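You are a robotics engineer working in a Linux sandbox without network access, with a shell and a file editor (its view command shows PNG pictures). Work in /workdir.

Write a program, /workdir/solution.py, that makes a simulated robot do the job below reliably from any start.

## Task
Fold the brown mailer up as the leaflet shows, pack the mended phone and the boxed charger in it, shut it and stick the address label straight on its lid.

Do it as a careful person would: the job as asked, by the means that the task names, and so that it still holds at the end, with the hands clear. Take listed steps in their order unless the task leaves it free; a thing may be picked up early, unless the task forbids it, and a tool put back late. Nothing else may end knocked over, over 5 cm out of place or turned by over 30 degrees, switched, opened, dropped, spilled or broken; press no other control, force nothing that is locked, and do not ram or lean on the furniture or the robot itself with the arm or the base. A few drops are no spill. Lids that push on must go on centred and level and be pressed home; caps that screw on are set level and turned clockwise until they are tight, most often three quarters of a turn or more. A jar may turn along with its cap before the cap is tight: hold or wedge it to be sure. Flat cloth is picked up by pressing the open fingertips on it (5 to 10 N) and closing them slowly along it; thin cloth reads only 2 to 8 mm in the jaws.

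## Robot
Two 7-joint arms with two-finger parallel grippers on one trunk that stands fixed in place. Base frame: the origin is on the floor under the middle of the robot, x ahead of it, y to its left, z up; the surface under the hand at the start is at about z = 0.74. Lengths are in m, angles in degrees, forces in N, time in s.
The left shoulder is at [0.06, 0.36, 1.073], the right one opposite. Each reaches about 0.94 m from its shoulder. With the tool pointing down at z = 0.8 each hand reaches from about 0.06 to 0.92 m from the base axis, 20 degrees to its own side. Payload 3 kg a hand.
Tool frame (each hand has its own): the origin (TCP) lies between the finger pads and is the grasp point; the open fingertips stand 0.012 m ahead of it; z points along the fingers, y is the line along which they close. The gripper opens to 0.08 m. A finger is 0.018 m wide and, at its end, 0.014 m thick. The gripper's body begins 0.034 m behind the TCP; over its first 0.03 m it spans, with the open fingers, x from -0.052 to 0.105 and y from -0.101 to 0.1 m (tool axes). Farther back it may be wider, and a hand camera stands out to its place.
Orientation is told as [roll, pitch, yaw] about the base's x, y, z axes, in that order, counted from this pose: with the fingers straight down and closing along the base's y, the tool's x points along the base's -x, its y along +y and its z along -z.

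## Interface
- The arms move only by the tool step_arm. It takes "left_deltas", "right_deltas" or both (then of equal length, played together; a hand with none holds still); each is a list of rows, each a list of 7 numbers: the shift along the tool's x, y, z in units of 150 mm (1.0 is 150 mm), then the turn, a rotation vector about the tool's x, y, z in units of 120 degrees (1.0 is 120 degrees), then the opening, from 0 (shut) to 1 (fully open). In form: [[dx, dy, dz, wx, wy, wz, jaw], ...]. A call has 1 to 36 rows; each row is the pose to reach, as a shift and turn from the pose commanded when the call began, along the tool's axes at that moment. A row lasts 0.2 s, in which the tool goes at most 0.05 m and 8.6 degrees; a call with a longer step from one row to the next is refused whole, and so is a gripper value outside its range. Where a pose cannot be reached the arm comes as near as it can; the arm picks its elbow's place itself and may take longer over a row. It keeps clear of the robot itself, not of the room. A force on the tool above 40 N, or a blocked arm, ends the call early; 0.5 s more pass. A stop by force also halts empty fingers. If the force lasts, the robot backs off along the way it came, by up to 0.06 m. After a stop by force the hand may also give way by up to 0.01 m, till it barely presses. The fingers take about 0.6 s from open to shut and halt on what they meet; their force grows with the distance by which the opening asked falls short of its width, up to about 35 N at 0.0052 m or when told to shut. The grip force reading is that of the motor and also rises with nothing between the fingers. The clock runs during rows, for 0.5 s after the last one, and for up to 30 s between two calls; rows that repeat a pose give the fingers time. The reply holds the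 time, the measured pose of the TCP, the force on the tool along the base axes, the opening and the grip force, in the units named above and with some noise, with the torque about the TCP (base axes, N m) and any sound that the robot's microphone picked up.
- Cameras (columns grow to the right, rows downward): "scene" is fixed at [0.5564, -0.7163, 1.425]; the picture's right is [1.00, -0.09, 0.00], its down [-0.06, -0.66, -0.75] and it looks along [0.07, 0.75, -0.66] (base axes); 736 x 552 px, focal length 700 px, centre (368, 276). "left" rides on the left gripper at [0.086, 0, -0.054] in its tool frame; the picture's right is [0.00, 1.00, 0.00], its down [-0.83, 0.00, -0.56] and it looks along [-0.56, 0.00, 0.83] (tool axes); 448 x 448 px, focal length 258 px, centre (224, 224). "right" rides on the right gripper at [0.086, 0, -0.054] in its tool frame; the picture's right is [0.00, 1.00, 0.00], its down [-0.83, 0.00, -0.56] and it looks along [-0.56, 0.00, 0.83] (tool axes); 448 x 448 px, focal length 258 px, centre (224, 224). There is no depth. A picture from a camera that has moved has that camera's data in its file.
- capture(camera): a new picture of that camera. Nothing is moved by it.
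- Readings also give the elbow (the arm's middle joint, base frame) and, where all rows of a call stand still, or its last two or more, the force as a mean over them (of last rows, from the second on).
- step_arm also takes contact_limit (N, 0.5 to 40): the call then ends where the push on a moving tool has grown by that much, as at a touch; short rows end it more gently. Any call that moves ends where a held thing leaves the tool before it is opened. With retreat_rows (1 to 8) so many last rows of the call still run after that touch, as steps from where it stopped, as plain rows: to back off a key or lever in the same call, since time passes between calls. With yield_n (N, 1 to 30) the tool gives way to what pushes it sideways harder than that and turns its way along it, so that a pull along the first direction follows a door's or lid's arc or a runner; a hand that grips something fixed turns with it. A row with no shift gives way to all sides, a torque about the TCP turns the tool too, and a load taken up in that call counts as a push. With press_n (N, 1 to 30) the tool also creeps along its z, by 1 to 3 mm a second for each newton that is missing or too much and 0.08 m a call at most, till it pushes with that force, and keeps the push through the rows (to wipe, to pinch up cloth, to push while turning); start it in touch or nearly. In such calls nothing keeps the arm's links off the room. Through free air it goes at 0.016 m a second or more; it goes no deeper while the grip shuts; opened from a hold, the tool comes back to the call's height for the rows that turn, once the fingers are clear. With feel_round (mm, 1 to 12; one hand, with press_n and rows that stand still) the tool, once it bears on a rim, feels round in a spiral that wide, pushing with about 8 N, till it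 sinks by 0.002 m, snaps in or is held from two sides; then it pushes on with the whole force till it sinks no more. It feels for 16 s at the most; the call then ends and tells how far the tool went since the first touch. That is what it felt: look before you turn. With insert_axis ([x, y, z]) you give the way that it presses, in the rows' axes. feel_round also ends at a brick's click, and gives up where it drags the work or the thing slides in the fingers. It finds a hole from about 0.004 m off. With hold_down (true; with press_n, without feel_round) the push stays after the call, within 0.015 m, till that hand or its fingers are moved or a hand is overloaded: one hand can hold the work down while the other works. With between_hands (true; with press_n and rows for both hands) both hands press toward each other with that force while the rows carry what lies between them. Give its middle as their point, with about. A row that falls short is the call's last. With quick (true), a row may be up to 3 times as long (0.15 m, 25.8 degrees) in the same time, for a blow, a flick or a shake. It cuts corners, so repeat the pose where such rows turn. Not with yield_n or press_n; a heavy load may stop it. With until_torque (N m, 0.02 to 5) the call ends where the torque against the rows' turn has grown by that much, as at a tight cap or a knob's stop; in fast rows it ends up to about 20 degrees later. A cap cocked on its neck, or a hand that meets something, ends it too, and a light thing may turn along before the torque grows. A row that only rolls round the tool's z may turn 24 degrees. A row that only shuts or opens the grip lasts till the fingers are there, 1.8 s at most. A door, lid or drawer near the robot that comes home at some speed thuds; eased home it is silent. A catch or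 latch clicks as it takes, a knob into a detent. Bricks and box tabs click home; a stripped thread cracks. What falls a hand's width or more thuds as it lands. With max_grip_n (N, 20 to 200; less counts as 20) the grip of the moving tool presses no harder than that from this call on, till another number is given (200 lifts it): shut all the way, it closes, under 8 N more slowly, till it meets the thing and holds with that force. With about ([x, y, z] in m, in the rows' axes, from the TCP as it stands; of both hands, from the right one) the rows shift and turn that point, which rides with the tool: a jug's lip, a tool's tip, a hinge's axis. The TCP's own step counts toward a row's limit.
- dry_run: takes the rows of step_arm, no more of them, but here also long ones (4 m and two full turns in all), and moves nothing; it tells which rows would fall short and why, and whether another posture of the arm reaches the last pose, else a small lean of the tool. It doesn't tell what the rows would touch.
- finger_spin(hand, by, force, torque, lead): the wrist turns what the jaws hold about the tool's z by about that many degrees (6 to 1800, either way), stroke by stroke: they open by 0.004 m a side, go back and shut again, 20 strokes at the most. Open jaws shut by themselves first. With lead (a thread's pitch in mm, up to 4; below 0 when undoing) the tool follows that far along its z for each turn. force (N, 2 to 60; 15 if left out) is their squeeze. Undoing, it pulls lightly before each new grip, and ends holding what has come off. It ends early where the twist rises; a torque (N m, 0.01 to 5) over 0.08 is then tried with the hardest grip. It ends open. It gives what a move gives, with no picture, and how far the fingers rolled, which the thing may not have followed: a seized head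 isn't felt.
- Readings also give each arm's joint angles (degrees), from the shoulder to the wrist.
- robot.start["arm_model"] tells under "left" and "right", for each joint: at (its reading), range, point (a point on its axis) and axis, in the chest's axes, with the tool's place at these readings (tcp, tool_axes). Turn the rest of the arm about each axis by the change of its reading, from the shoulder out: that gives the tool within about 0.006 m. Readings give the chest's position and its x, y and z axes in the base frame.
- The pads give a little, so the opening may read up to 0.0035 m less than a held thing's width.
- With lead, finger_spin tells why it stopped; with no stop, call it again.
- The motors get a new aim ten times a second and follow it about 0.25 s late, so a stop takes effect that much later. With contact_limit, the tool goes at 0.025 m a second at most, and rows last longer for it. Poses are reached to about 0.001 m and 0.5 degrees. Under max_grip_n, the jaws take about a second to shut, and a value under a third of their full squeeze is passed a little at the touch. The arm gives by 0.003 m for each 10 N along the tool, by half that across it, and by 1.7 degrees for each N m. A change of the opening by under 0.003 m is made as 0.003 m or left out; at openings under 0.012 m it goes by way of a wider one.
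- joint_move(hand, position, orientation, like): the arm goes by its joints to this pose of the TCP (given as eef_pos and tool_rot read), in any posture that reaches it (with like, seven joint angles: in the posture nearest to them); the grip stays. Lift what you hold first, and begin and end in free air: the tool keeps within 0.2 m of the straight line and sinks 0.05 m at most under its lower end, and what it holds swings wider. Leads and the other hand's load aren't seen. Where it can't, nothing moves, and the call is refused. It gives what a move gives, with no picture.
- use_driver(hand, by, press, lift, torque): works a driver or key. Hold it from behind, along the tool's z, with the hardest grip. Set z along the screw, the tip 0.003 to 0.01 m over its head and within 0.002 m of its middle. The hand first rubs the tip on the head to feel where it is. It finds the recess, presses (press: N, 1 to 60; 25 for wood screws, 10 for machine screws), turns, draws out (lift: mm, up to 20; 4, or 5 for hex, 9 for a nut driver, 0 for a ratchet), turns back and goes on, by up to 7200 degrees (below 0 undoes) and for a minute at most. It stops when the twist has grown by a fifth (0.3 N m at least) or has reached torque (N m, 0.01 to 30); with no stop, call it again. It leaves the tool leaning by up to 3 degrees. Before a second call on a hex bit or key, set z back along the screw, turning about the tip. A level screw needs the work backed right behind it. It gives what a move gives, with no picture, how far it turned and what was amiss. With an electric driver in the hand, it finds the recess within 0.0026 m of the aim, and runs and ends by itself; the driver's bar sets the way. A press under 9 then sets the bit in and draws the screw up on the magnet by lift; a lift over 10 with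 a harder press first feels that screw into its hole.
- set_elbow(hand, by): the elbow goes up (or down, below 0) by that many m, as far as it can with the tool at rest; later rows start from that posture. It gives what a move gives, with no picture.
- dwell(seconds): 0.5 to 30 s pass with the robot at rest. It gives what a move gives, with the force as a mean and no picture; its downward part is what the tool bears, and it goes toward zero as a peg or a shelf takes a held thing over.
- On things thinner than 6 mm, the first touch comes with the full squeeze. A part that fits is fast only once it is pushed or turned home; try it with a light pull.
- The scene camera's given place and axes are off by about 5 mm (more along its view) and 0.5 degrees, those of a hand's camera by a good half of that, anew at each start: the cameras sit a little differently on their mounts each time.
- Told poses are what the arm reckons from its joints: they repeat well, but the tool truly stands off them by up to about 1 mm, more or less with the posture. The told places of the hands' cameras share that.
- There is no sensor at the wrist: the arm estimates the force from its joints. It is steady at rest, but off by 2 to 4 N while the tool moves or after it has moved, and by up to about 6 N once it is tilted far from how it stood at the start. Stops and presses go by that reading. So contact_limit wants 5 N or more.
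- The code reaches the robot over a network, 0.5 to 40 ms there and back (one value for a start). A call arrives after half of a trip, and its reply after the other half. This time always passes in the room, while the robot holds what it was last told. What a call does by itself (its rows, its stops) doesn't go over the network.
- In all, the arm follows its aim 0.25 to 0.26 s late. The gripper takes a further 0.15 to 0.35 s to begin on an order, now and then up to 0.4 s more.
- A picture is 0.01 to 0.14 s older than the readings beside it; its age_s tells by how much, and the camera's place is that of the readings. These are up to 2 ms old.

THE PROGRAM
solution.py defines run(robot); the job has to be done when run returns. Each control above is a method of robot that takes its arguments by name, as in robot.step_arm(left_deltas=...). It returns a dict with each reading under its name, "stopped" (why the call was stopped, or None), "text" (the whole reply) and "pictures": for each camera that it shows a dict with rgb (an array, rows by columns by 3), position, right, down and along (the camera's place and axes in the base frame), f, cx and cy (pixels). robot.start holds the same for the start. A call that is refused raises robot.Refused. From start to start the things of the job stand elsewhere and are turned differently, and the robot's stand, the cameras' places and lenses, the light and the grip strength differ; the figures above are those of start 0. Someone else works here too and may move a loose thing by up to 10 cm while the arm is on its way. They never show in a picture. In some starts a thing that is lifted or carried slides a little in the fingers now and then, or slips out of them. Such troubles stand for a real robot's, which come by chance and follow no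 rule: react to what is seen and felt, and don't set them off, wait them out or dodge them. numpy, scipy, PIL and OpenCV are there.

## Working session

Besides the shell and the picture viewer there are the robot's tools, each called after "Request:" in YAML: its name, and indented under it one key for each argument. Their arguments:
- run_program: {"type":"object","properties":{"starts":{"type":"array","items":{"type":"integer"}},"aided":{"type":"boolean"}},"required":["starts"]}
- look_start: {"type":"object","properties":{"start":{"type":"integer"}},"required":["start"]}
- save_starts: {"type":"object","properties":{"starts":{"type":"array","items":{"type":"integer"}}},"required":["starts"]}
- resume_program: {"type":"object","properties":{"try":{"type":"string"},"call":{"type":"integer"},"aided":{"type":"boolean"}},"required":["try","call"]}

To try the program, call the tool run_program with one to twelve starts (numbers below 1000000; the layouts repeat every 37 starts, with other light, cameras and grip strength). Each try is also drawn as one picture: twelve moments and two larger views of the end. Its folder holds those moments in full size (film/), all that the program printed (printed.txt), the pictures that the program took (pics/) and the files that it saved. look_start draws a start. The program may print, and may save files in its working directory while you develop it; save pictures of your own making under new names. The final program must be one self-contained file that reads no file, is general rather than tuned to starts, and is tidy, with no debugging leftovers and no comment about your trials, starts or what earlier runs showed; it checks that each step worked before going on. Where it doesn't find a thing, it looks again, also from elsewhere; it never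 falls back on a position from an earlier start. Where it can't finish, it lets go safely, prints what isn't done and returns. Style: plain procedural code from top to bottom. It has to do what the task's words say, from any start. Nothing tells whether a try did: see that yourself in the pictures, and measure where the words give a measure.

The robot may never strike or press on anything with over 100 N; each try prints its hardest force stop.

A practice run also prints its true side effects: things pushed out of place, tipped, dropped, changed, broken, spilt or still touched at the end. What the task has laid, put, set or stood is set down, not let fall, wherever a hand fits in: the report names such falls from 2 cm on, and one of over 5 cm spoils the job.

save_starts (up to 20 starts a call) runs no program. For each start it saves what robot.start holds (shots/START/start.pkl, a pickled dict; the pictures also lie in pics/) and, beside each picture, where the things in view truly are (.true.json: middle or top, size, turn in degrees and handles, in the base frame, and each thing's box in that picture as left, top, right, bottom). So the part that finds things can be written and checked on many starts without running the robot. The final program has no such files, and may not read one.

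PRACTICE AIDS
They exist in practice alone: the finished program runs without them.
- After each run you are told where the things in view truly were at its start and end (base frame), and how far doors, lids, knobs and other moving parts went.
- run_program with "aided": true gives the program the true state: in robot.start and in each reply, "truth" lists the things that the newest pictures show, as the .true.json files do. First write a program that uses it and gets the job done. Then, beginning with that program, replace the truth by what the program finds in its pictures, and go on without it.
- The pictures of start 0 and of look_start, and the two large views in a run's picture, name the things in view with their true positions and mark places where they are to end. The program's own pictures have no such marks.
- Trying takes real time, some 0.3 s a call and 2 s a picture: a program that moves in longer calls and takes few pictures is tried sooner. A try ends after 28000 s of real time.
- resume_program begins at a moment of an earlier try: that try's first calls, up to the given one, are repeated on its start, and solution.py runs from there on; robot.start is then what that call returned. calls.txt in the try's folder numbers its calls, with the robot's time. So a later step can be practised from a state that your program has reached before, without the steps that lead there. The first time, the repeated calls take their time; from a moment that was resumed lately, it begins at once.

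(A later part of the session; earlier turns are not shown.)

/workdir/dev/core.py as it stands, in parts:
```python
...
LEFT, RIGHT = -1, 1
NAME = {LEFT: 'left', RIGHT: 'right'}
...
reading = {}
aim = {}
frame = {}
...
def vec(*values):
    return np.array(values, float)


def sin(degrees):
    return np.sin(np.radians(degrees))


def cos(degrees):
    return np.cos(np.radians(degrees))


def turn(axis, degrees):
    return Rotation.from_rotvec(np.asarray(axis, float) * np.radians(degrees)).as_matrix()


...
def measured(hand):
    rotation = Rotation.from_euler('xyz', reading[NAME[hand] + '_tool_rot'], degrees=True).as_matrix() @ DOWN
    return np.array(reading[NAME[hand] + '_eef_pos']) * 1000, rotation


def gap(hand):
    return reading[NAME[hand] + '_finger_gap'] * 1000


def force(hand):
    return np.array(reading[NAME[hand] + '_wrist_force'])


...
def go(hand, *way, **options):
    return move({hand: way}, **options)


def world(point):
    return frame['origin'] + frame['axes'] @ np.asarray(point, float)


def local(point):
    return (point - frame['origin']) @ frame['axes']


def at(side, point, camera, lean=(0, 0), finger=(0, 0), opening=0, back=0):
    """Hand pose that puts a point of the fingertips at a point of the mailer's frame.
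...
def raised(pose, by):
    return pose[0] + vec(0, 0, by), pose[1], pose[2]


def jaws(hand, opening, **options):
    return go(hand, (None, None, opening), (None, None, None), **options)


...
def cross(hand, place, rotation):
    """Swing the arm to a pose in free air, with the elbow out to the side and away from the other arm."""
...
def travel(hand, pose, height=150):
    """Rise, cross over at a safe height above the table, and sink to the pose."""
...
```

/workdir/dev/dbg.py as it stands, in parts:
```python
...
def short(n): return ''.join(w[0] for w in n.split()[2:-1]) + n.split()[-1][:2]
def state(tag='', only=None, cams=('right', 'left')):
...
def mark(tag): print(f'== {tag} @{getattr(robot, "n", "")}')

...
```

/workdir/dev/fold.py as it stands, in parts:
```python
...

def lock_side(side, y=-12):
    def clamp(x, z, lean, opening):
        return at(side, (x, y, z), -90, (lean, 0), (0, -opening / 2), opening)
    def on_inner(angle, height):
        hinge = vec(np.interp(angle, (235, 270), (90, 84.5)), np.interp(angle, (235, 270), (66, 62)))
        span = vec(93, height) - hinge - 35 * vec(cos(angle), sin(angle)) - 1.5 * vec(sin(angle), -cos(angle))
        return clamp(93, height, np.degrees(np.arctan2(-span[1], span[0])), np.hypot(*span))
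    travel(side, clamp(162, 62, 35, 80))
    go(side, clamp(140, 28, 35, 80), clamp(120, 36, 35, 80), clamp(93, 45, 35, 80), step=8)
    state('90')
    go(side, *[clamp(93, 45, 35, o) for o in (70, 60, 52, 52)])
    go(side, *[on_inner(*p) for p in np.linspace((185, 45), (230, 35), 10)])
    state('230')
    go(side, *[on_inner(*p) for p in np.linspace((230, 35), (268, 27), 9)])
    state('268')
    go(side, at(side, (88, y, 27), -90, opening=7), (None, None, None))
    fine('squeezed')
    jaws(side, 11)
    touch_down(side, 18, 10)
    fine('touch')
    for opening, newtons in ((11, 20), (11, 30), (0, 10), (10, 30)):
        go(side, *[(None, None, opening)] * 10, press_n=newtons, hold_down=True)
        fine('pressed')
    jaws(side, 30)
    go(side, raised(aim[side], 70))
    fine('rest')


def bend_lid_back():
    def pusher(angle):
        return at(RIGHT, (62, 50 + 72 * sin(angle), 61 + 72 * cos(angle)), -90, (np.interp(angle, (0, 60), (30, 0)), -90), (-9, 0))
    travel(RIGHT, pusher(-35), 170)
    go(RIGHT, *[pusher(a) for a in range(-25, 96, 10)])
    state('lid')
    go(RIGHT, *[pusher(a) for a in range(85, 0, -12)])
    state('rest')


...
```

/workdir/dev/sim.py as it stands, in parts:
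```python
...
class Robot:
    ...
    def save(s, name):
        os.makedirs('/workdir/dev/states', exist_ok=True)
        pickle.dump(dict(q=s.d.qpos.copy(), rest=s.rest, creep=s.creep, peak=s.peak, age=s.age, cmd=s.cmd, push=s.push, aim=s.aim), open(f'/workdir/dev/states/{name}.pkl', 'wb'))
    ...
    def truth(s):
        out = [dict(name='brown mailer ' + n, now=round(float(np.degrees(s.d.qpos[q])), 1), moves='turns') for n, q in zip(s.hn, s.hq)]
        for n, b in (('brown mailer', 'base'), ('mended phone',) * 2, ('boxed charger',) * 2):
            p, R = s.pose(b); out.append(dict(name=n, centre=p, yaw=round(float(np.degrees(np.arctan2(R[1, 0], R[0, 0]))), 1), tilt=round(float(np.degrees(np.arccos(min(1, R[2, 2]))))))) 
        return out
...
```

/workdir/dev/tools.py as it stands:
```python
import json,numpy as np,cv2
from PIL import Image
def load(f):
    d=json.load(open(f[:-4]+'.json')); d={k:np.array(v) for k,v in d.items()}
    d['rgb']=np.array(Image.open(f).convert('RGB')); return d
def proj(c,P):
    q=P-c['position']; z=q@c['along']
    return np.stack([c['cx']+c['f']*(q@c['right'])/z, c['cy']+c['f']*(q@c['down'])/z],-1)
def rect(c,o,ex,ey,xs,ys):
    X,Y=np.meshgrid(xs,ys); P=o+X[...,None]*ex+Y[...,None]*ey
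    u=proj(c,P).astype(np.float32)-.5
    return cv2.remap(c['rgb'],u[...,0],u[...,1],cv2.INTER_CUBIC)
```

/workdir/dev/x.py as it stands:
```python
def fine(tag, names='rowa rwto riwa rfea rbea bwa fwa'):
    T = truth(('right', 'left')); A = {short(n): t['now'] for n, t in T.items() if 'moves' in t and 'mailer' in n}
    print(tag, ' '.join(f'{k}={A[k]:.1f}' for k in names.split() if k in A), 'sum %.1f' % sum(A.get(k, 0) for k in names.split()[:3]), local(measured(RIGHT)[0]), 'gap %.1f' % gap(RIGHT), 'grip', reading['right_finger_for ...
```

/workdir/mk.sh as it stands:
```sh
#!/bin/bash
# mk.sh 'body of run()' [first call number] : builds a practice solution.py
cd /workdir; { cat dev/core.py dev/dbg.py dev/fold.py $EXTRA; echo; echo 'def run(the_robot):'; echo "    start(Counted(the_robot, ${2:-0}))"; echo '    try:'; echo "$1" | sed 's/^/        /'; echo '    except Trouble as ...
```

View /workdir/view/a.png

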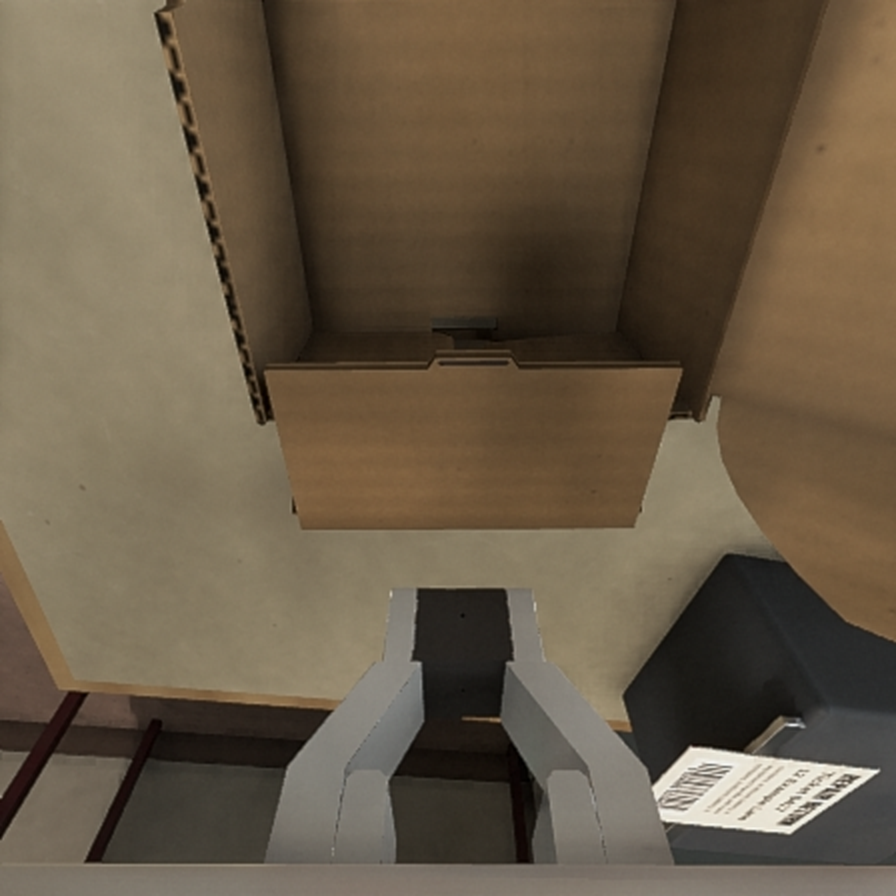

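```bash
cd /workdir; python3 - <<'E'
import sys; sys.path.insert(0,'dev')
from tools import *
c=load('runs/042_start2/pics/399_right.png')
a=cv2.resize(c['rgb'][150:195,200:275],None,fx=12,fy=12,interpolation=cv2.INTER_CUBIC)
Image.fromarray(np.clip(a*1.6,0,255).astype('uint8')).save('view/a.png')
E
```

```text
(no output)
```

View /workdir/view/a.png

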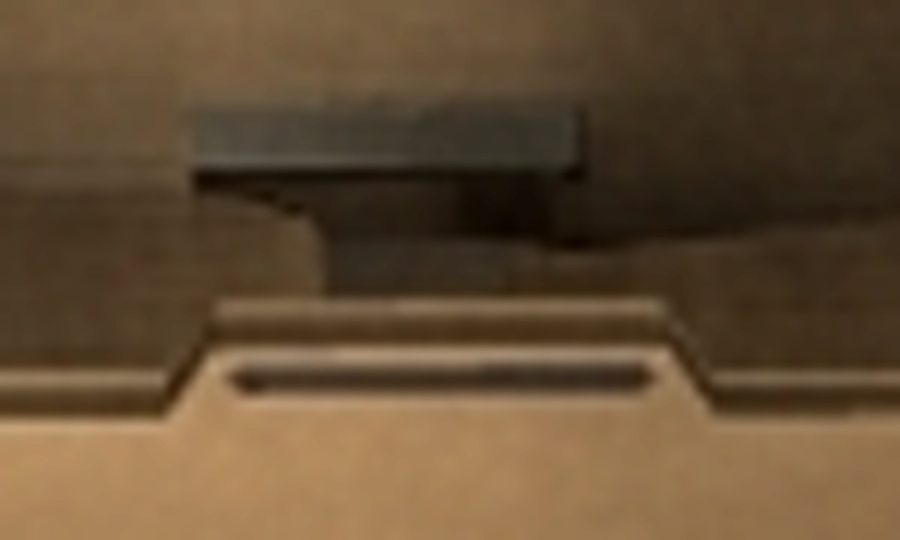

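```bash
cd /workdir; cat > dev/x2.py <<'E'
def camera_at(hand, eye, target, bearing):
    """pose with the camera at eye (mailer frame) looking at target; bearing: where the picture's down points"""
    a = vec(*target) - vec(*eye); a /= np.linalg.norm(a); d = vec(cos(bearing), sin(bearing), 0); d -= a * (a @ d); d /= np.linalg.norm(d); r = np.cross(d, a)
    R = np.column_stack([r, d, a]) @ np.column_stack([(0, 1, 0), (-.83, 0, -.56), (-.56, 0, .83)]).T
    u, _, v = np.linalg.svd(R); R = frame['axes'] @ u @ v
    return world(eye) - R @ vec(86, 0, -54), R, 0
E
EXTRA="dev/x.py dev/x2.py" ./mk.sh "true_frame()
globals()['STRICT']=False
for eye, t in (((70, 0, 185), (105, 0, 85)), ((40, 0, 150), (105, 0, 85)), ((70, -50, 165), (105, 0, 85))):
    travel(RIGHT, camera_at(RIGHT, eye, t, 0))
    robot.capture(camera='right')
fine('look')" 283
```

```text
(no output)
```

Request:
resume_program:
  try: "036_start2"
  call: 283
  aided: true

```text
start 2: the program ran to its end; ended at 345 s after 15 calls; force stops 0; side effects: parcel left back ear is still touched; picture: runs/043_start2/film.png
truly, at the start (base frame, m): brown mailer middle [0.515, -0.114, 0.741], turned -87.0 degrees; mended phone middle [0.464, 0.164, 0.748], turned -140.0 degrees; brown mailer inside top [0.519, -0.114, 0.743], turned -87.0 degrees; boxed charger middle [0.675, 0.098, 0.749], turned -34.0 degrees; address label middle [0.684, -0.37, 0.815], turned -94.0 degrees; brown mailer right inner wall middle [0.524, -0.298, 0.741], turned to -0.0 degrees (shut 90.0, open 0.0); brown mailer right wall top middle [0.522, -0.266, 0.741], turned to -0.0 degrees (shut 90.0, open 0.0); brown mailer right outer wall middle [0.521, -0.234, 0.741], turned to -0.0 degrees (shut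 90.0, open 0.0); label feeder middle [0.729, -0.374, 0.777], turned -94.0 degrees; brown mailer right back ear middle [0.599, -0.22, 0.741], turned to 0.0 degrees (shut 90.0, open 0.0); keypad middle [0.615, 0.37, 0.756], turned -90.0 degrees; brown mailer right front ear middle [0.441, -0.228, 0.741], turned to -0.0 degrees (shut 90.0, open 0.0); brown mailer right lid wing middle [0.68, -0.207, 0.741], turned to 0.0 degrees (shut 90.0, open 0.0); brown mailer left lid wing middle [0.67, -0.006, 0.741], turned to 0.0 degrees (shut 90.0, open 0.0); brown mailer left inner wall middle [0.507, 0.07, 0.741], turned to -0.0 degrees (shut 90.0, open 0.0); brown mailer left back ear middle [0.589, -0.001, 0.741], turned to 0.0 degrees (shut 90.0, open 0.0)
truly, at the end (base frame, m): brown mailer middle [0.535, -0.137, 0.741], turned -82.0 degrees; boxed charger middle [0.675, 0.098, 0.749], turned -34.0 degrees; address label middle [0.684, -0.37, 0.815], turned -94.0 degrees; brown mailer right inner wall middle [0.55, -0.247, 0.804], turned to 91.6 degrees (shut 90.0, open 0.0); brown mailer left back ear middle [0.551, -0.045, 0.768], turned to 87.1 degrees (shut 90.0, open 0.0); brown mailer right wall top middle [0.553, -0.269, 0.786], turned to 9.6 degrees (shut 90.0, open 0.0); brown mailer left wall top middle [0.515, 0.014, 0.743], turned to 0.7 degrees (shut 90.0, open 0.0); brown mailer left outer wall middle [0.519, -0.018, 0.742], turned to 1.1 degrees (shut 90.0, open 0.0); brown mailer left front ear middle [0.492, -0.055, 0.771], turned to 92.9 degrees (shut 90.0, open 0.0); brown mailer left inner wall middle [0.511, 0.046, 0.744], turned to -0.0 degrees (shut 90.0, open 0.0); brown mailer left lid wing middle [0.607, -0.026, 0.833], turned to 0.7 degrees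 (shut 90.0, open 0.0); brown mailer right outer wall middle [0.55, -0.247, 0.762], turned to 45.9 degrees (shut 90.0, open 0.0); brown mailer right front ear middle [0.515, -0.226, 0.771], turned to 94.2 degrees (shut 90.0, open 0.0); brown mailer right back ear middle [0.574, -0.22, 0.768], turned to 88.1 degrees (shut 90.0, open 0.0); brown mailer right lid wing middle [0.634, -0.225, 0.833], turned to 0.0 degrees (shut 90.0, open 0.0); brown mailer back wall middle [0.585, -0.13, 0.771], turned to 92.8 degrees (shut 90.0, open 0.0)
truly, parts that move: brown mailer right inner wall turns from 90 (shut) to 0 (open) degrees: -0 at the start, -0 to 91.6 on the way, 91.6 at the end; brown mailer right wall top turns from 90 (shut) to 0 (open) degrees: -0 at the start, -0 to 9.6 on the way, 9.6 at the end; brown mailer right outer wall turns from 90 (shut) to 0 (open) degrees: -0 at the start, -0 to 45.9 on the way, 45.9 at the end; brown mailer right back ear turns from 90 (shut) to 0 (open) degrees: 0 at the start, 0 to 88.1 on the way, 88.1 at the end; brown mailer right front ear turns from 90 (shut) to 0 (open) degrees: -0 at the start, -0 to 94.2 on the way, 94.2 at the end; brown mailer right lid wing turns from 90 (shut) to 0 (open) degrees: 0 at the start, 0 to 0 on the way, 0 at the end; brown mailer left lid wing turns from 90 (shut) to 0 (open) degrees: 0 at the start, 0 to 0.7 on the way, 0.7 at the end; brown mailer left inner wall turns from 90 (shut) to 0 (open) degrees: -0 at the start, -0 to -0 on the way, -0 at the end
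look rowa=45.9 rwto=9.6 riwa=91.6 rfea=94.2 rbea=88.1 bwa=92.8 sum 147.1 [140.8 -10.6 102.7] gap 0.0 grip 15.7 [-0.5  0.6  0.3]
```

```bash
cd /workdir; python3 - <<'E'
import sys,glob; sys.path.insert(0,'dev')
from tools import *
f=sorted(glob.glob('/workdir/runs/043_start2/pics/*_right.png')); print(f)
T=[]
for g in f[-4:-1]:
    c=load(g); a=cv2.resize(c['rgb'][184:284,174:274],None,fx=5,fy=5,interpolation=cv2.INTER_CUBIC); T.append(np.clip(a*1.4,0,255).astype('uint8'))
Image.fromarray(np.hstack(T)).save('view/a.png')
E
```

```text
['/workdir/runs/043_start2/pics/323_right.png', '/workdir/runs/043_start2/pics/327_right.png', '/workdir/runs/043_start2/pics/331_right.png', '/workdir/runs/043_start2/pics/335_right.png', '/workdir/runs/043_start2/pics/336_right.png']
```

View /workdir/view/a.png

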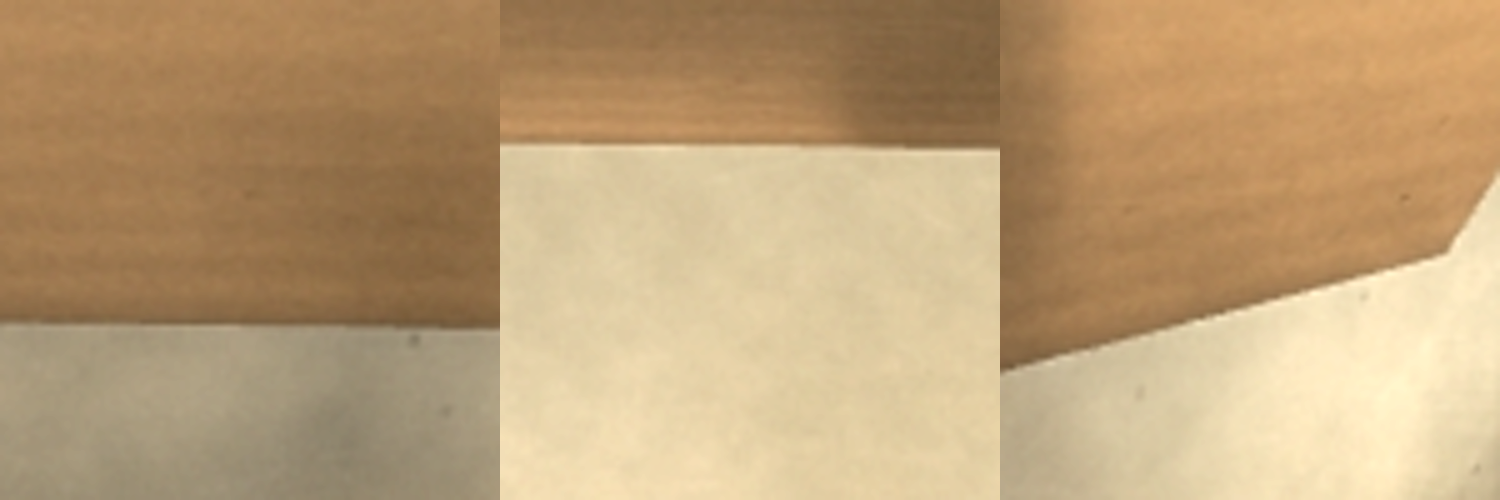

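```bash
cd /workdir; python3 - <<'E'
import sys,glob; sys.path.insert(0,'dev')
from tools import *
f=sorted(glob.glob('/workdir/runs/043_start2/pics/*_right.png'))
T=[]
o=np.array([.535,-.137,.74]); a=np.radians(-82); ex=np.array([np.cos(a),np.sin(a),0])
for g in f[-4:-1]:
    c=load(g); u=proj(c,o+ex*.086+[0,0,.079]).astype(int); print(u); x,y=np.clip(u,50,398)
    T.append(np.vstack([cv2.resize(c['rgb'],(300,300)),np.clip(cv2.resize(c['rgb'][y-37:y+38,x-37:x+38],(300,300),interpolation=cv2.INTER_CUBIC)*1.4,0,255).astype('uint8')]))
Image.fromarray(np.hstack(T)).save('view/a.png')
E
```

```text
[225 172]
[222 166]
[214 170]
```

View /workdir/view/a.png

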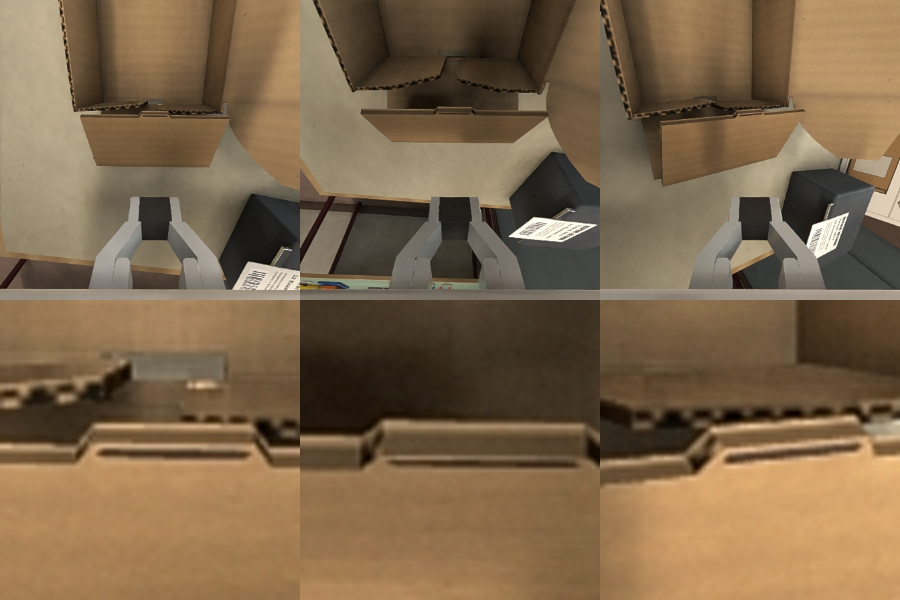

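```bash
cd /workdir
python3 - <<'E'
s=open('dev/fold.py').read()
s=s.replace('''    fine('squeezed')
''','''    fine('squeezed')
    mark('squeezed')
''').replace('''    fine('touch')
''','''    fine('touch')
    ease_back_wall(3.5)
    fine('eased')
''')
s+='''

def ease_back_wall(degrees):
    place, rotation = measured(LEFT)
    hinge = world((0, 51.5, 1.5))
    go(LEFT, (hinge + turn(frame['axes'][:, 0], -degrees) @ (place - hinge), rotation, None), (None, None, None), step=2)
'''
open('dev/fold.py','w').write(s)
E
EXTRA=dev/x.py ./mk.sh "true_frame()
travel(RIGHT, at(RIGHT, (50, -52.6, 38), 0, (12, -10), opening=40))
jaws(RIGHT, 0)
let_go(RIGHT)
fine('free')
mark('lock')
lock_side(RIGHT)" 283
```

```text
(no output)
```

Request:
resume_program:
  try: "036_start2"
  call: 283
  aided: true

```text
start 2: the program ran to its end; ended at 376 s after 48 calls; force stops 0; side effects: parcel left back ear is still touched; picture: runs/044_start2/film.png
truly, at the start (base frame, m): brown mailer middle [0.515, -0.114, 0.741], turned -87.0 degrees; mended phone middle [0.464, 0.164, 0.748], turned -140.0 degrees; brown mailer inside top [0.519, -0.114, 0.743], turned -87.0 degrees; boxed charger middle [0.675, 0.098, 0.749], turned -34.0 degrees; address label middle [0.684, -0.37, 0.815], turned -94.0 degrees; brown mailer right inner wall middle [0.524, -0.298, 0.741], turned to -0.0 degrees (shut 90.0, open 0.0); brown mailer right wall top middle [0.522, -0.266, 0.741], turned to -0.0 degrees (shut 90.0, open 0.0); brown mailer right outer wall middle [0.521, -0.234, 0.741], turned to -0.0 degrees (shut 90.0, open 0.0); label feeder middle [0.729, -0.374, 0.777], turned -94.0 degrees; brown mailer right back ear middle [0.599, -0.22, 0.741],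 turned to 0.0 degrees (shut 90.0, open 0.0); keypad middle [0.615, 0.37, 0.756], turned -90.0 degrees; brown mailer right front ear middle [0.441, -0.228, 0.741], turned to -0.0 degrees (shut 90.0, open 0.0); brown mailer right lid wing middle [0.68, -0.207, 0.741], turned to 0.0 degrees (shut 90.0, open 0.0); brown mailer left lid wing middle [0.67, -0.006, 0.741], turned to 0.0 degrees (shut 90.0, open 0.0); brown mailer left inner wall middle [0.507, 0.07, 0.741], turned to -0.0 degrees (shut 90.0, open 0.0); brown mailer left back ear middle [0.589, -0.001, 0.741], turned to 0.0 degrees (shut 90.0, open 0.0)
truly, at the end (base frame, m): brown mailer middle [0.537, -0.138, 0.742], turned -82.0 degrees; brown mailer inside top [0.541, -0.137, 0.743], turned -82.0 degrees; boxed charger middle [0.675, 0.098, 0.749], turned -34.0 degrees; address label middle [0.684, -0.37, 0.815], turned -94.0 degrees; brown mailer right inner wall middle [0.55, -0.236, 0.798], turned to 84.9 degrees (shut 90.0, open 0.0); brown mailer right wall top middle [0.553, -0.263, 0.791], turned to 34.3 degrees (shut 90.0, open 0.0); brown mailer left back ear middle [0.553, -0.045, 0.768], turned to 85.1 degrees (shut 90.0, open 0.0); brown mailer right front ear middle [0.518, -0.228, 0.77], turned to 89.4 degrees (shut 90.0, open 0.0); brown mailer left wall top middle [0.517, 0.013, 0.742], turned to 0.7 degrees (shut 90.0, open 0.0); brown mailer left outer wall middle [0.521, -0.019, 0.742], turned to 0.9 degrees (shut 90.0, open 0.0); brown mailer right outer wall middle [0.551, -0.245, 0.765], turned to 52.0 degrees (shut 90.0, open 0.0); brown mailer left front ear middle [0.495, -0.056, 0.77], turned to 92.9 degrees (shut 90.0, open 0.0); brown mailer left inner wall middle [0.512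, 0.045, 0.743], turned to -0.0 degrees (shut 90.0, open 0.0); brown mailer left lid wing middle [0.609, -0.026, 0.833], turned to 0.6 degrees (shut 90.0, open 0.0); brown mailer right lid wing middle [0.636, -0.226, 0.833], turned to 0.0 degrees (shut 90.0, open 0.0); brown mailer front wall middle [0.485, -0.145, 0.77], turned to 87.7 degrees (shut 90.0, open 0.0)
truly, parts that move: brown mailer right inner wall turns from 90 (shut) to 0 (open) degrees: -0 at the start, -0 to 132 on the way, 84.9 at the end; brown mailer right wall top turns from 90 (shut) to 0 (open) degrees: -0 at the start, -0 to 70.9 on the way, 34.3 at the end; brown mailer right outer wall turns from 90 (shut) to 0 (open) degrees: -0 at the start, -0 to 90.5 on the way, 52 at the end; brown mailer right back ear turns from 90 (shut) to 0 (open) degrees: 0 at the start, 0 to 88.1 on the way, 88.1 at the end; brown mailer right front ear turns from 90 (shut) to 0 (open) degrees: -0 at the start, -0 to 94.2 on the way, 89.4 at the end; brown mailer right lid wing turns from 90 (shut) to 0 (open) degrees: 0 at the start, 0 to 0 on the way, 0 at the end; brown mailer left lid wing turns from 90 (shut) to 0 (open) degrees: 0 at the start, 0 to 0.7 on the way, 0.6 at the end; brown mailer left inner wall turns from 90 (shut) to 0 (open) degrees: -0 at the start, -0 to -0 on the way, -0 at the end
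free rowa=45.9 rwto=9.6 riwa=91.6 rfea=94.2 bwa=92.8 fwa=87.5 sum 147.1 [ 52.1 -53.3 100.1] gap 39.8 grip 0.0 [-0.8  0.1 -1.7]
== lock @292
90: bwa=93 fwa=88 lbea=87 lfea=93 rfea=94 riwa=92 rowa=88 rwto=10 | d=(0,0,2) dyaw=0 tilt=0 | L[-2 -4 19] R[ 4  2 -1] sw 58 81  
230: bwa=92 fwa=88 lbea=87 lfea=93 li=-51 rfea=94 riwa=127 rowa=90 rwto=16 | d=(-1,0,1) dyaw=0 tilt=0 | L[ 0 -1 18] sw 57 67  
268: bwa=92 fwa=88 lbea=87 lfea=93 li=-51 rfea=90 riwa=132 rowa=90 rwto=33 | d=(0,0,1) dyaw=0 tilt=0 | L[ 0 -1 18] R[-9  1  8] sw 57 62  
squeezed rowa=90.5 rwto=42.0 riwa=128.2 rfea=90.1 bwa=91.6 fwa=87.7 sum 260.7 [ 85.5 -10.9  42.3] gap 12.7 grip 11.1 [-7.  -1.5  4.7]
== squeezed @308
touch rowa=90.5 rwto=45.3 riwa=125.9 rfea=90.1 bwa=91.6 fwa=87.7 sum 261.7 [ 85.3 -11.   41.2] gap 13.0 grip 4.7 [-3.8  0.3 -0.9]
eased rowa=90.5 rwto=46.0 riwa=125.7 rfea=90.1 bwa=91.6 fwa=87.7 sum 262.2 [ 85.9 -11.6  41.4] gap 12.7 grip 4.6 [-5.8  1.3 -1.2]
pressed rowa=90.4 rwto=53.3 riwa=121.9 rfea=90.0 bwa=91.5 fwa=87.7 sum 265.6 [ 86.4 -10.7  30.2] gap 12.2 grip 2.9 [-1.5 -0.6 18.7]
pressed rowa=89.6 rwto=70.9 riwa=104.4 rfea=89.6 bwa=91.4 fwa=87.7 sum 264.9 [ 86.3 -10.7  28.6] gap 13.5 grip 5.4 [ 0.8 -3.9 31.5]
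pressed rowa=90.0 rwto=68.8 riwa=111.3 rfea=89.5 bwa=91.5 fwa=87.7 sum 270.1 [ 88.1 -10.7  28.9] gap 9.1 grip 19.9 [-0.5 -2.2  9.4]
pressed rowa=89.9 rwto=70.2 riwa=108.5 rfea=89.5 bwa=91.5 fwa=87.7 sum 268.6 [ 87.7 -10.5  28.6] gap 10.4 grip 0.8 [ 3.9 -5.4 28.8]
rest rowa=52.0 rwto=34.3 riwa=84.9 rfea=89.4 fwa=87.7 sum 171.2 [87.7 -9.9 86.1] gap 29.4 grip 0.0 [-0.5 -0.1 -2.8]
```

```bash
cd /workdir; python3 - <<'E'
s=open('dev/fold.py').read()
s=s.replace('''    ease_back_wall(3.5)
    fine('eased')
''','')
s=s.replace('''    state('230')
''','''    fine('230')
    mark('230')
    ease_back_wall(3.5)
    fine('eased')
''')
s=s[:s.index('def ease_back_wall')]+'''def ease_back_wall(degrees):
    hinge = world((0, 51.5, 1.5))
    target = hinge + turn(frame['axes'][:, 0], -degrees) @ (measured(LEFT)[0] - hinge)
    for _ in range(6):
        miss = target - measured(LEFT)[0]
        print('   miss', miss @ frame['axes'], force(LEFT) @ frame['axes'])
        if np.linalg.norm(miss) < .4:
            break
        go(LEFT, (aim[LEFT][0] + miss, None, None), (None, None, None), step=2)
'''
open('dev/fold.py','w').write(s)
E
EXTRA=dev/x.py ./mk.sh "true_frame()
aim[LEFT] = (*measured(LEFT), 80)
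lock_side(RIGHT)" 292
```

```text
(no output)
```

Request:
resume_program:
  try: "044_start2"
  call: 292
  aided: true

```text
start 2: the program ran to its end; ended at 382 s after 45 calls; force stops 0; side effects: parcel left back ear is still touched; picture: runs/045_start2/film.png
truly, at the start (base frame, m): brown mailer middle [0.515, -0.114, 0.741], turned -87.0 degrees; mended phone middle [0.464, 0.164, 0.748], turned -140.0 degrees; brown mailer inside top [0.519, -0.114, 0.743], turned -87.0 degrees; boxed charger middle [0.675, 0.098, 0.749], turned -34.0 degrees; address label middle [0.684, -0.37, 0.815], turned -94.0 degrees; brown mailer right inner wall middle [0.524, -0.298, 0.741], turned to -0.0 degrees (shut 90.0, open 0.0); brown mailer right wall top middle [0.522, -0.266, 0.741], turned to -0.0 degrees (shut 90.0, open 0.0); brown mailer right outer wall middle [0.521, -0.234, 0.741], turned to -0.0 degrees (shut 90.0, open 0.0); label feeder middle [0.729, -0.374, 0.777], turned -94.0 degrees; brown mailer right back ear middle [0.599, -0.22, 0.741], turned to 0.0 degrees (shut 90.0, open 0.0); keypad middle [0.615, 0.37, 0.756], turned -90.0 degrees; brown mailer right front ear middle [0.441, -0.228, 0.741], turned to -0.0 degrees (shut 90.0, open 0.0); brown mailer right lid wing middle [0.68, -0.207, 0.741], turned to 0.0 degrees (shut 90.0, open 0.0); brown mailer left lid wing middle [0.67, -0.006, 0.741], turned to 0.0 degrees (shut 90.0, open 0.0); brown mailer left inner wall middle [0.507, 0.07, 0.741], turned to -0.0 degrees (shut 90.0, open 0.0); brown mailer left back ear middle [0.589, -0.001, 0.741], turned to 0.0 degrees (shut 90.0, open 0.0)
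truly, at the end (base frame, m): brown mailer middle [0.539, -0.138, 0.741], turned -83.0 degrees; brown mailer inside top [0.543, -0.137, 0.743], turned -83.0 degrees; boxed charger middle [0.675, 0.098, 0.749], turned -34.0 degrees; address label middle [0.684, -0.37, 0.815], turned -94.0 degrees; brown mailer right wall top middle [0.549, -0.225, 0.8], turned to 89.5 degrees (shut 90.0, open 0.0); brown mailer right inner wall middle [0.549, -0.221, 0.771], turned to 89.8 degrees (shut 90.0, open 0.0); brown mailer right outer wall middle [0.55, -0.228, 0.771], turned to 89.5 degrees (shut 90.0, open 0.0); brown mailer right front ear middle [0.52, -0.228, 0.77], turned to 89.4 degrees (shut 90.0, open 0.0); brown mailer left back ear middle [0.559, -0.045, 0.77], turned to 84.4 degrees (shut 90.0, open 0.0); brown mailer left wall top middle [0.521, 0.014, 0.742], turned to 0.7 degrees (shut 90.0, open 0.0); brown mailer left outer wall middle [0.525, -0.019, 0.742], turned to 0.4 degrees (shut 90.0, open 0.0); brown mailer left front ear middle [0.499, -0.056, 0.77], turned to 92.9 degrees (shut 90.0, open 0.0); brown mailer left inner wall middle [0.518, 0.045, 0.742], turned to -0.0 degrees (shut 90.0, open 0.0); brown mailer left lid wing middle [0.62, -0.027, 0.831], turned to 0.6 degrees (shut 90.0, open 0.0); brown mailer right lid wing middle [0.643, -0.227, 0.831], turned to 0.0 degrees (shut 90.0, open 0.0); brown mailer front wall middle [0.487, -0.144, 0.77], turned to 88.6 degrees (shut 90.0, open 0.0)
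truly, parts that move: brown mailer right inner wall turns from 90 (shut) to 0 (open) degrees: -0 at the start, -0 to 131.2 on the way, 89.8 at the end; brown mailer right wall top turns from 90 (shut) to 0 (open) degrees: -0 at the start, -0 to 91 on the way, 89.5 at the end; brown mailer right outer wall turns from 90 (shut) to 0 (open) degrees: -0 at the start, -0 to 90.5 on the way, 89.5 at the end; brown mailer right back ear turns from 90 (shut) to 0 (open) degrees: 0 at the start, 0 to 88.1 on the way, 88.1 at the end; brown mailer right front ear turns from 90 (shut) to 0 (open) degrees: -0 at the start, -0 to 94.2 on the way, 89.4 at the end; brown mailer right lid wing turns from 90 (shut) to 0 (open) degrees: 0 at the start, 0 to 0 on the way, 0 at the end; brown mailer left lid wing turns from 90 (shut) to 0 (open) degrees: 0 at the start, 0 to 0.7 on the way, 0.6 at the end; brown mailer left inner wall turns from 90 (shut) to 0 (open) degrees: -0 at the start, -0 to -0 on the way, -0 at the end
90: bwa=93 fwa=88 lbea=87 lfea=93 rfea=94 riwa=92 rowa=88 rwto=10 | d=(0,0,2) dyaw=0 tilt=1 | L[-1 -4 18] R[ 4  1 -1] sw 58 81  
230 rowa=90.0 rwto=15.3 riwa=125.8 rfea=94.2 bwa=91.8 fwa=87.5 sum 231.1 [ 81.8 -11.6  49.9] gap 26.8 grip 0.0 [-1.2  0.9  0.2]
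== 230 @303
   miss [0.  3.5 2. ] [ 0.7 -1.2 18.1]
   miss [0.1 2.8 1.4] [-1.4 -6.  15. ]
   miss [-0.1 -1.   1. ] [-0.2 -5.1 11.9]
   miss [-0.1 -0.6  1. ] [ 1.3 -3.5 10.6]
   miss [ 0.6 -0.4  0.5] [ 1.5 -3.2  9.3]
   miss [ 0.5 -0.2  0.5] [ 0.2 -2.3  8.7]
eased rowa=87.6 rwto=15.0 riwa=125.9 rfea=89.3 bwa=91.7 fwa=87.5 sum 228.5 [ 81.6 -11.4  50.3] gap 27.3 grip 1.0 [-0.7  0.8  0.2]
268: bwa=92 fwa=88 lbea=84 lfea=93 li=-50 rfea=90 riwa=131 rowa=90 rwto=35 | d=(0,3,1) dyaw=-1 tilt=0 | L[ 1 -2  6] R[-7 -5 12] sw 57 62  
squeezed rowa=90.5 rwto=44.2 riwa=127.2 rfea=90.1 bwa=91.6 fwa=87.6 sum 261.9 [ 86.3 -10.5  42.5] gap 12.5 grip 10.8 [-5.8 -2.3  5.6]
== squeezed @317
touch rowa=90.4 rwto=51.6 riwa=123.1 rfea=90.0 bwa=91.5 fwa=87.7 sum 265.1 [ 87.6 -10.8  30.6] gap 12.5 grip 2.5 [-2.1 -0.   2.5]
pressed rowa=89.9 rwto=62.0 riwa=113.6 rfea=89.5 bwa=87.2 fwa=87.7 sum 265.5 [ 87.3 -10.6  29.6] gap 12.7 grip 3.2 [-1.2 -1.5 17.3]
pressed rowa=89.5 rwto=70.9 riwa=104.5 rfea=89.4 bwa=86.8 fwa=87.7 sum 264.9 [ 87.2 -10.3  28.6] gap 13.3 grip 4.5 [-0.9 -5.3 31.1]
pressed rowa=90.0 rwto=70.6 riwa=109.5 rfea=89.5 bwa=86.4 fwa=87.7 sum 270.1 [ 88.9 -10.5  29. ] gap 9.1 grip 20.4 [-1.3  0.9  9.9]
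   SOUND 331 ['heard: click']
pressed rowa=90.4 rwto=90.7 riwa=89.7 rfea=90.0 bwa=87.0 fwa=88.5 sum 270.8 [ 87.4 -10.1  26.7] gap 11.7 grip 2.9 [ 3.8 -4.4 29.5]
rest rowa=89.5 rwto=89.5 riwa=89.8 rfea=89.4 fwa=88.6 sum 268.8 [ 87.7 -11.1  85. ] gap 29.6 grip 0.0 [-0.  -1.5 -1.4]
```

```bash
cd /workdir
python3 - <<'E'
s=open('dev/fold.py').read()
a=s.index("def lock_side"); b=s.index("def bend_lid_back")
s=s[:a]+'''def roll_side(side, y=-12):
    def on_inner(angle, height):
        hinge = vec(np.interp(angle, (235, 270), (90, 84.5)), np.interp(angle, (235, 270), (66, 62)))
        span = vec(93, height) - hinge - 35 * vec(cos(angle), sin(angle)) - 1.5 * vec(sin(angle), -cos(angle))
        return clamp(93, height, np.degrees(np.arctan2(-span[1], span[0])), np.hypot(*span))
    def clamp(x, z, lean, opening):
        return at(side, (x, y, z), -90, (lean, 0), (0, -opening / 2), opening)
    travel(side, clamp(162, 62, 35, 80))
    go(side, clamp(140, 28, 35, 80), clamp(120, 36, 35, 80), clamp(93, 45, 35, 80), step=8)
    state('90')
    go(side, *[clamp(93, 45, 35, o) for o in (70, 60, 52, 52)])
    go(side, *[on_inner(*p) for p in np.linspace((185, 45), (230, 35), 10)])
    fine('230', side)
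    mark('230')
    if side == RIGHT:
        ease_back_wall(5)
        fine('eased', side)
    go(side, *[on_inner(*p) for p in np.linspace((230, 35), (268, 27), 9)])
    fine('268', side)
    go(side, at(side, (88, y, 27), -90, opening=7), (None, None, None))
    jaws(side, 11)
    go(side, raised(aim[side], -7))
    fine('squeezed', side)


def lock_side(side):
    roll_side(side)
    mark('rolled')
    for _ in range(3):
        for opening, newtons in ((11, 20), (0, 10), (10, 30)):
            go(side, *[(None, None, opening)] * 10, press_n=newtons, hold_down=True)
            fine('pressed', side)
        if 'click' in reading['text']:
            break
    jaws(side, 30)
    go(side, raised(aim[side], 70))
    fine('rest', side)


'''+s[b:]
s=s[:s.index('def ease_back_wall')]+'''def ease_back_wall(degrees):
    place = measured(LEFT)[0]
    go(LEFT, *[(None, None, None)] * 8, press_n=7, insert_axis=list(map(float, aim[LEFT][1].T @ vec(0, 0, -1))))
    print('   unloaded', (measured(LEFT)[0] - place) @ frame['axes'], force(LEFT) @ frame['axes'])
    fine('unloaded', RIGHT)
    go(LEFT, (aim[LEFT][0] + frame['axes'] @ vec(0, 45.6, 37) * np.radians(degrees), None, None), (None, None, None), step=1)
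    print('   eased', (measured(LEFT)[0] - place) @ frame['axes'], force(LEFT) @ frame['axes'])
'''
open('dev/fold.py','w').write(s)
E
cat > dev/x.py <<'E'
def fine(tag, side=RIGHT):
    c = NAME[side][0]; names = [c + n for n in 'owa wto iwa fea bea'.split()] + ['bwa', 'fwa']
    T = truth(('right', 'left')); A = {short(n): t['now'] for n, t in T.items() if 'moves' in t and 'mailer' in n}; m = T.get('brown mailer')
    print(tag, ' '.join(f'{k}={A[k]:.1f}' for k in names if k in A), 'sum %.1f' % sum(A.get(k, 0) for k in names[:3]), local(measured(side)[0]), 'gap %.1f' % gap(side), (force(side) @ frame['axes']).round(), local(vec(*m['centre']) * 1000).round()[:2] if m else '')
E
EXTRA=dev/x.py ./mk.sh "true_frame()
aim[LEFT] = (*measured(LEFT), 80)
lock_side(RIGHT)
mark('locked'); true_frame()
pin_wall_top(RIGHT)
go(LEFT, raised(aim[LEFT], 40))
state('released')
mark('left'); true_frame()
flip_inner_wall(LEFT)
lift_outer_wall(LEFT)
mark('lock'); true_frame()
lock_side(LEFT)" 292
```

```text
(no output)
```

Request:
resume_program:
  try: "044_start2"
  call: 292
  aided: true

```text
start 2: the program ran to its end; ended at 467 s after 125 calls; force stops 0; side effects: parcel right side is still touched; parcel right roll is still touched; picture: runs/046_start2/film.png
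truly, at the start (base frame, m): brown mailer middle [0.515, -0.114, 0.741], turned -87.0 degrees; mended phone middle [0.464, 0.164, 0.748], turned -140.0 degrees; brown mailer inside top [0.519, -0.114, 0.743], turned -87.0 degrees; boxed charger middle [0.675, 0.098, 0.749], turned -34.0 degrees; address label middle [0.684, -0.37, 0.815], turned -94.0 degrees; brown mailer right inner wall middle [0.524, -0.298, 0.741], turned to -0.0 degrees (shut 90.0, open 0.0); brown mailer right wall top middle [0.522, -0.266, 0.741], turned to -0.0 degrees (shut 90.0, open 0.0); brown mailer right outer wall middle [0.521, -0.234, 0.741], turned to -0.0 degrees (shut 90.0, open 0.0); label feeder middle [0.729, -0.374, 0.777], turned -94.0 degrees; brown mailer right back ear middle [0.599, -0.22, 0.741], turned to 0.0 degrees (shut 90.0, open 0.0); keypad middle [0.615, 0.37, 0.756], turned -90.0 degrees; brown mailer right front ear middle [0.441, -0.228, 0.741], turned to -0.0 degrees (shut 90.0, open 0.0); brown mailer right lid wing middle [0.68, -0.207, 0.741], turned to 0.0 degrees (shut 90.0, open 0.0); brown mailer left lid wing middle [0.67, -0.006, 0.741], turned to 0.0 degrees (shut 90.0, open 0.0); brown mailer left inner wall middle [0.507, 0.07, 0.741], turned to -0.0 degrees (shut 90.0, open 0.0); brown mailer left back ear middle [0.589, -0.001, 0.741], turned to 0.0 degrees (shut 90.0, open 0.0)
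truly, at the end (base frame, m): brown mailer middle [0.538, -0.137, 0.741], turned -83.0 degrees; mended phone middle [0.464, 0.164, 0.748], turned -140.0 degrees; brown mailer inside top [0.542, -0.136, 0.743], turned -83.0 degrees; boxed charger middle [0.675, 0.098, 0.749], turned -34.0 degrees; brown mailer left wall top middle [0.528, -0.05, 0.8], turned to 89.5 degrees (shut 90.0, open 0.0); brown mailer right wall top middle [0.549, -0.223, 0.799], turned to 92.8 degrees (shut 90.0, open 0.0); brown mailer left inner wall middle [0.528, -0.053, 0.771], turned to 89.7 degrees (shut 90.0, open 0.0); brown mailer left outer wall middle [0.527, -0.046, 0.771], turned to 89.5 degrees (shut 90.0, open 0.0); brown mailer left front ear middle [0.498, -0.053, 0.769], turned to 89.4 degrees (shut 90.0, open 0.0); brown mailer right outer wall middle [0.55, -0.227, 0.771], turned to 90.4 degrees (shut 90.0, open 0.0); brown mailer right front ear middle [0.52, -0.227, 0.769], turned to 90.0 degrees (shut 90.0, open 0.0); brown mailer right inner wall middle [0.549, -0.22, 0.771], turned to 87.7 degrees (shut 90.0, open 0.0); brown mailer left lid wing middle [0.618, -0.025, 0.83], turned to -1.4 degrees (shut 90.0, open 0.0); brown mailer front wall middle [0.487, -0.143, 0.77], turned to 89.1 degrees (shut 90.0, open 0.0); brown mailer right lid wing middle [0.642, -0.225, 0.831], turned to 0.0 degrees (shut 90.0, open 0.0); brown mailer back wall middle [0.59, -0.13, 0.771], turned to 89.1 degrees (shut 90.0, open 0.0)
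truly, parts that move: brown mailer right inner wall turns from 90 (shut) to 0 (open) degrees: -0 at the start, -0 to 130.8 on the way, 87.7 at the end; brown mailer right wall top turns from 90 (shut) to 0 (open) degrees: -0 at the start, -0 to 92.8 on the way, 92.8 at the end; brown mailer right outer wall turns from 90 (shut) to 0 (open) degrees: -0 at the start, -0 to 90.5 on the way, 90.4 at the end; brown mailer right back ear turns from 90 (shut) to 0 (open) degrees: 0 at the start, 0 to 92.5 on the way, 90 at the end; brown mailer right front ear turns from 90 (shut) to 0 (open) degrees: -0 at the start, -0 to 94.2 on the way, 90 at the end; brown mailer right lid wing turns from 90 (shut) to 0 (open) degrees: 0 at the start, 0 to 0 on the way, 0 at the end; brown mailer left lid wing turns from 90 (shut) to 0 (open) degrees: 0 at the start, -1.5 to 0.7 on the way, -1.4 at the end; brown mailer left inner wall turns from 90 (shut) to 0 (open) degrees: -0 at the start, -0 to 154.8 on the way, 89.7 at the end
 [ 88.3 -11.5  84. ] gap 30.4 [-1. -1. -1.] [1. 1.]
== locked @339
released: bwa=89 fwa=89 lbea=83 lfea=93 rfea=90 riwa=91 rowa=90 rwto=89 | d=(0,0,1) dyaw=0 tilt=0 | R[ 1 -4 25] sw 54 56  
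== left @348
in: bwa=89 fwa=89 lbea=83 lfea=93 li=-50 rfea=90 riwa=91 rowa=90 rwto=89 | d=(0,1,1) dyaw=0 tilt=0 | L[-11  -2   0] R[ 1 -4 25] sw 67 56  
48: bwa=89 fwa=89 lbea=83 lfea=93 liwa=36 lwto=14 li=-50 rfea=90 riwa=91 rowa=90 rwto=89 | d=(0,1,1) dyaw=0 tilt=0 | L[-9 -2  5] R[ 1 -3 25] sw 66 56  
90: bwa=89 fwa=89 lbea=83 lfea=93 liwa=81 lwto=10 li=-50 rfea=90 riwa=91 rowa=90 rwto=89 | d=(0,2,1) dyaw=0 tilt=0 | L[-1 -2  1] R[ 1 -2 24] sw 66 56  
170: bwa=89 fwa=89 lbea=83 lfea=93 liwa=155 lwto=25 li=-50 rfea=90 riwa=91 rowa=90 rwto=90 | d=(0,2,1) dyaw=0 tilt=0 | L[ 2 -2 30] R[ 1  0 24] sw 77 56  
in: bwa=89 fwa=89 lbea=83 lfea=93 liwa=98 lwto=8 li=-50 rfea=90 riwa=90 rowa=90 rwto=90 | d=(0,2,1) dyaw=0 tilt=0 | L[-7 -3  2] R[ 2 -1 25] sw 64 56  
48: bwa=89 fwa=89 liwa=89 lowa=47 lwto=11 li=-50 rfea=90 riwa=90 rowa=90 rwto=90 | d=(0,2,1) dyaw=0 tilt=0 | L[-4 -2  2] R[ 2  0 24] sw 63 55  
90: bwa=89 fwa=89 liwa=88 lowa=89 lwto=7 li=-50 rbea=90 rfea=90 riwa=90 rowa=90 rwto=90 | d=(0,2,2) dyaw=0 tilt=0 | R[ 2 -1 25] sw 64 55  
rest: bwa=89 fwa=89 liwa=88 lowa=46 lwto=7 li=-51 rbea=90 rfea=90 riwa=90 rowa=90 rwto=90 | d=(0,2,1) dyaw=0 tilt=0 | R[ 2  0 24] sw 62 55  
== lock @385
90: bwa=89 fwa=89 lfea=93 liwa=88 lowa=89 lwto=7 li=-51 rfea=90 riwa=89 rowa=90 rwto=92 | d=(-1,0,2) dyaw=0 tilt=0 | R[ 2  0 25] sw 72 55  
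230 lowa=89.5 lwto=13.4 liwa=127.5 lfea=92.9 lbea=89.4 bwa=88.9 fwa=88.8 sum 230.4 [-82.1 -11.6  49.7] gap 26.8 [-3. -4.  4.] [0. 0.]
== 230 @396
268 lowa=90.5 lwto=32.0 liwa=132.2 lfea=90.2 lbea=90.2 bwa=88.9 fwa=88.8 sum 254.7 [-85.  -11.8  43.9] gap 15.3 [ 7. -2.  8.] [-1.  0.]
squeezed lowa=90.5 lwto=48.3 liwa=124.6 lfea=90.1 bwa=89.0 fwa=89.0 sum 263.4 [-87.4 -11.   35.3] gap 12.7 [ 0. -2.  7.] [-2.  0.]
== rolled @404
pressed lowa=90.4 lwto=51.9 liwa=122.4 lfea=90.0 bwa=89.0 fwa=89.0 sum 264.7 [-87.1 -11.2  30.6] gap 12.7 [-4. -3. 19.] [-2.  0.]
pressed lowa=90.5 lwto=58.5 liwa=120.9 lfea=89.9 bwa=89.0 fwa=89.0 sum 269.9 [-88.7 -11.1  30.4] gap 8.8 [-6. -4. 11.] [-1.  0.]
   SOUND 411 ['heard: click']
pressed lowa=90.4 lwto=90.6 liwa=89.8 lfea=90.0 bwa=89.0 fwa=89.1 sum 270.8 [-87.1 -10.6  26.7] gap 12.5 [-7. -5. 29.] [-1.  0.]
rest lowa=89.5 lwto=89.5 liwa=89.7 lfea=89.4 bwa=89.1 fwa=89.1 sum 268.7 [-87.6 -11.3  83.5] gap 29.6 [-1. -2. -2.] [-1.  0.]
```

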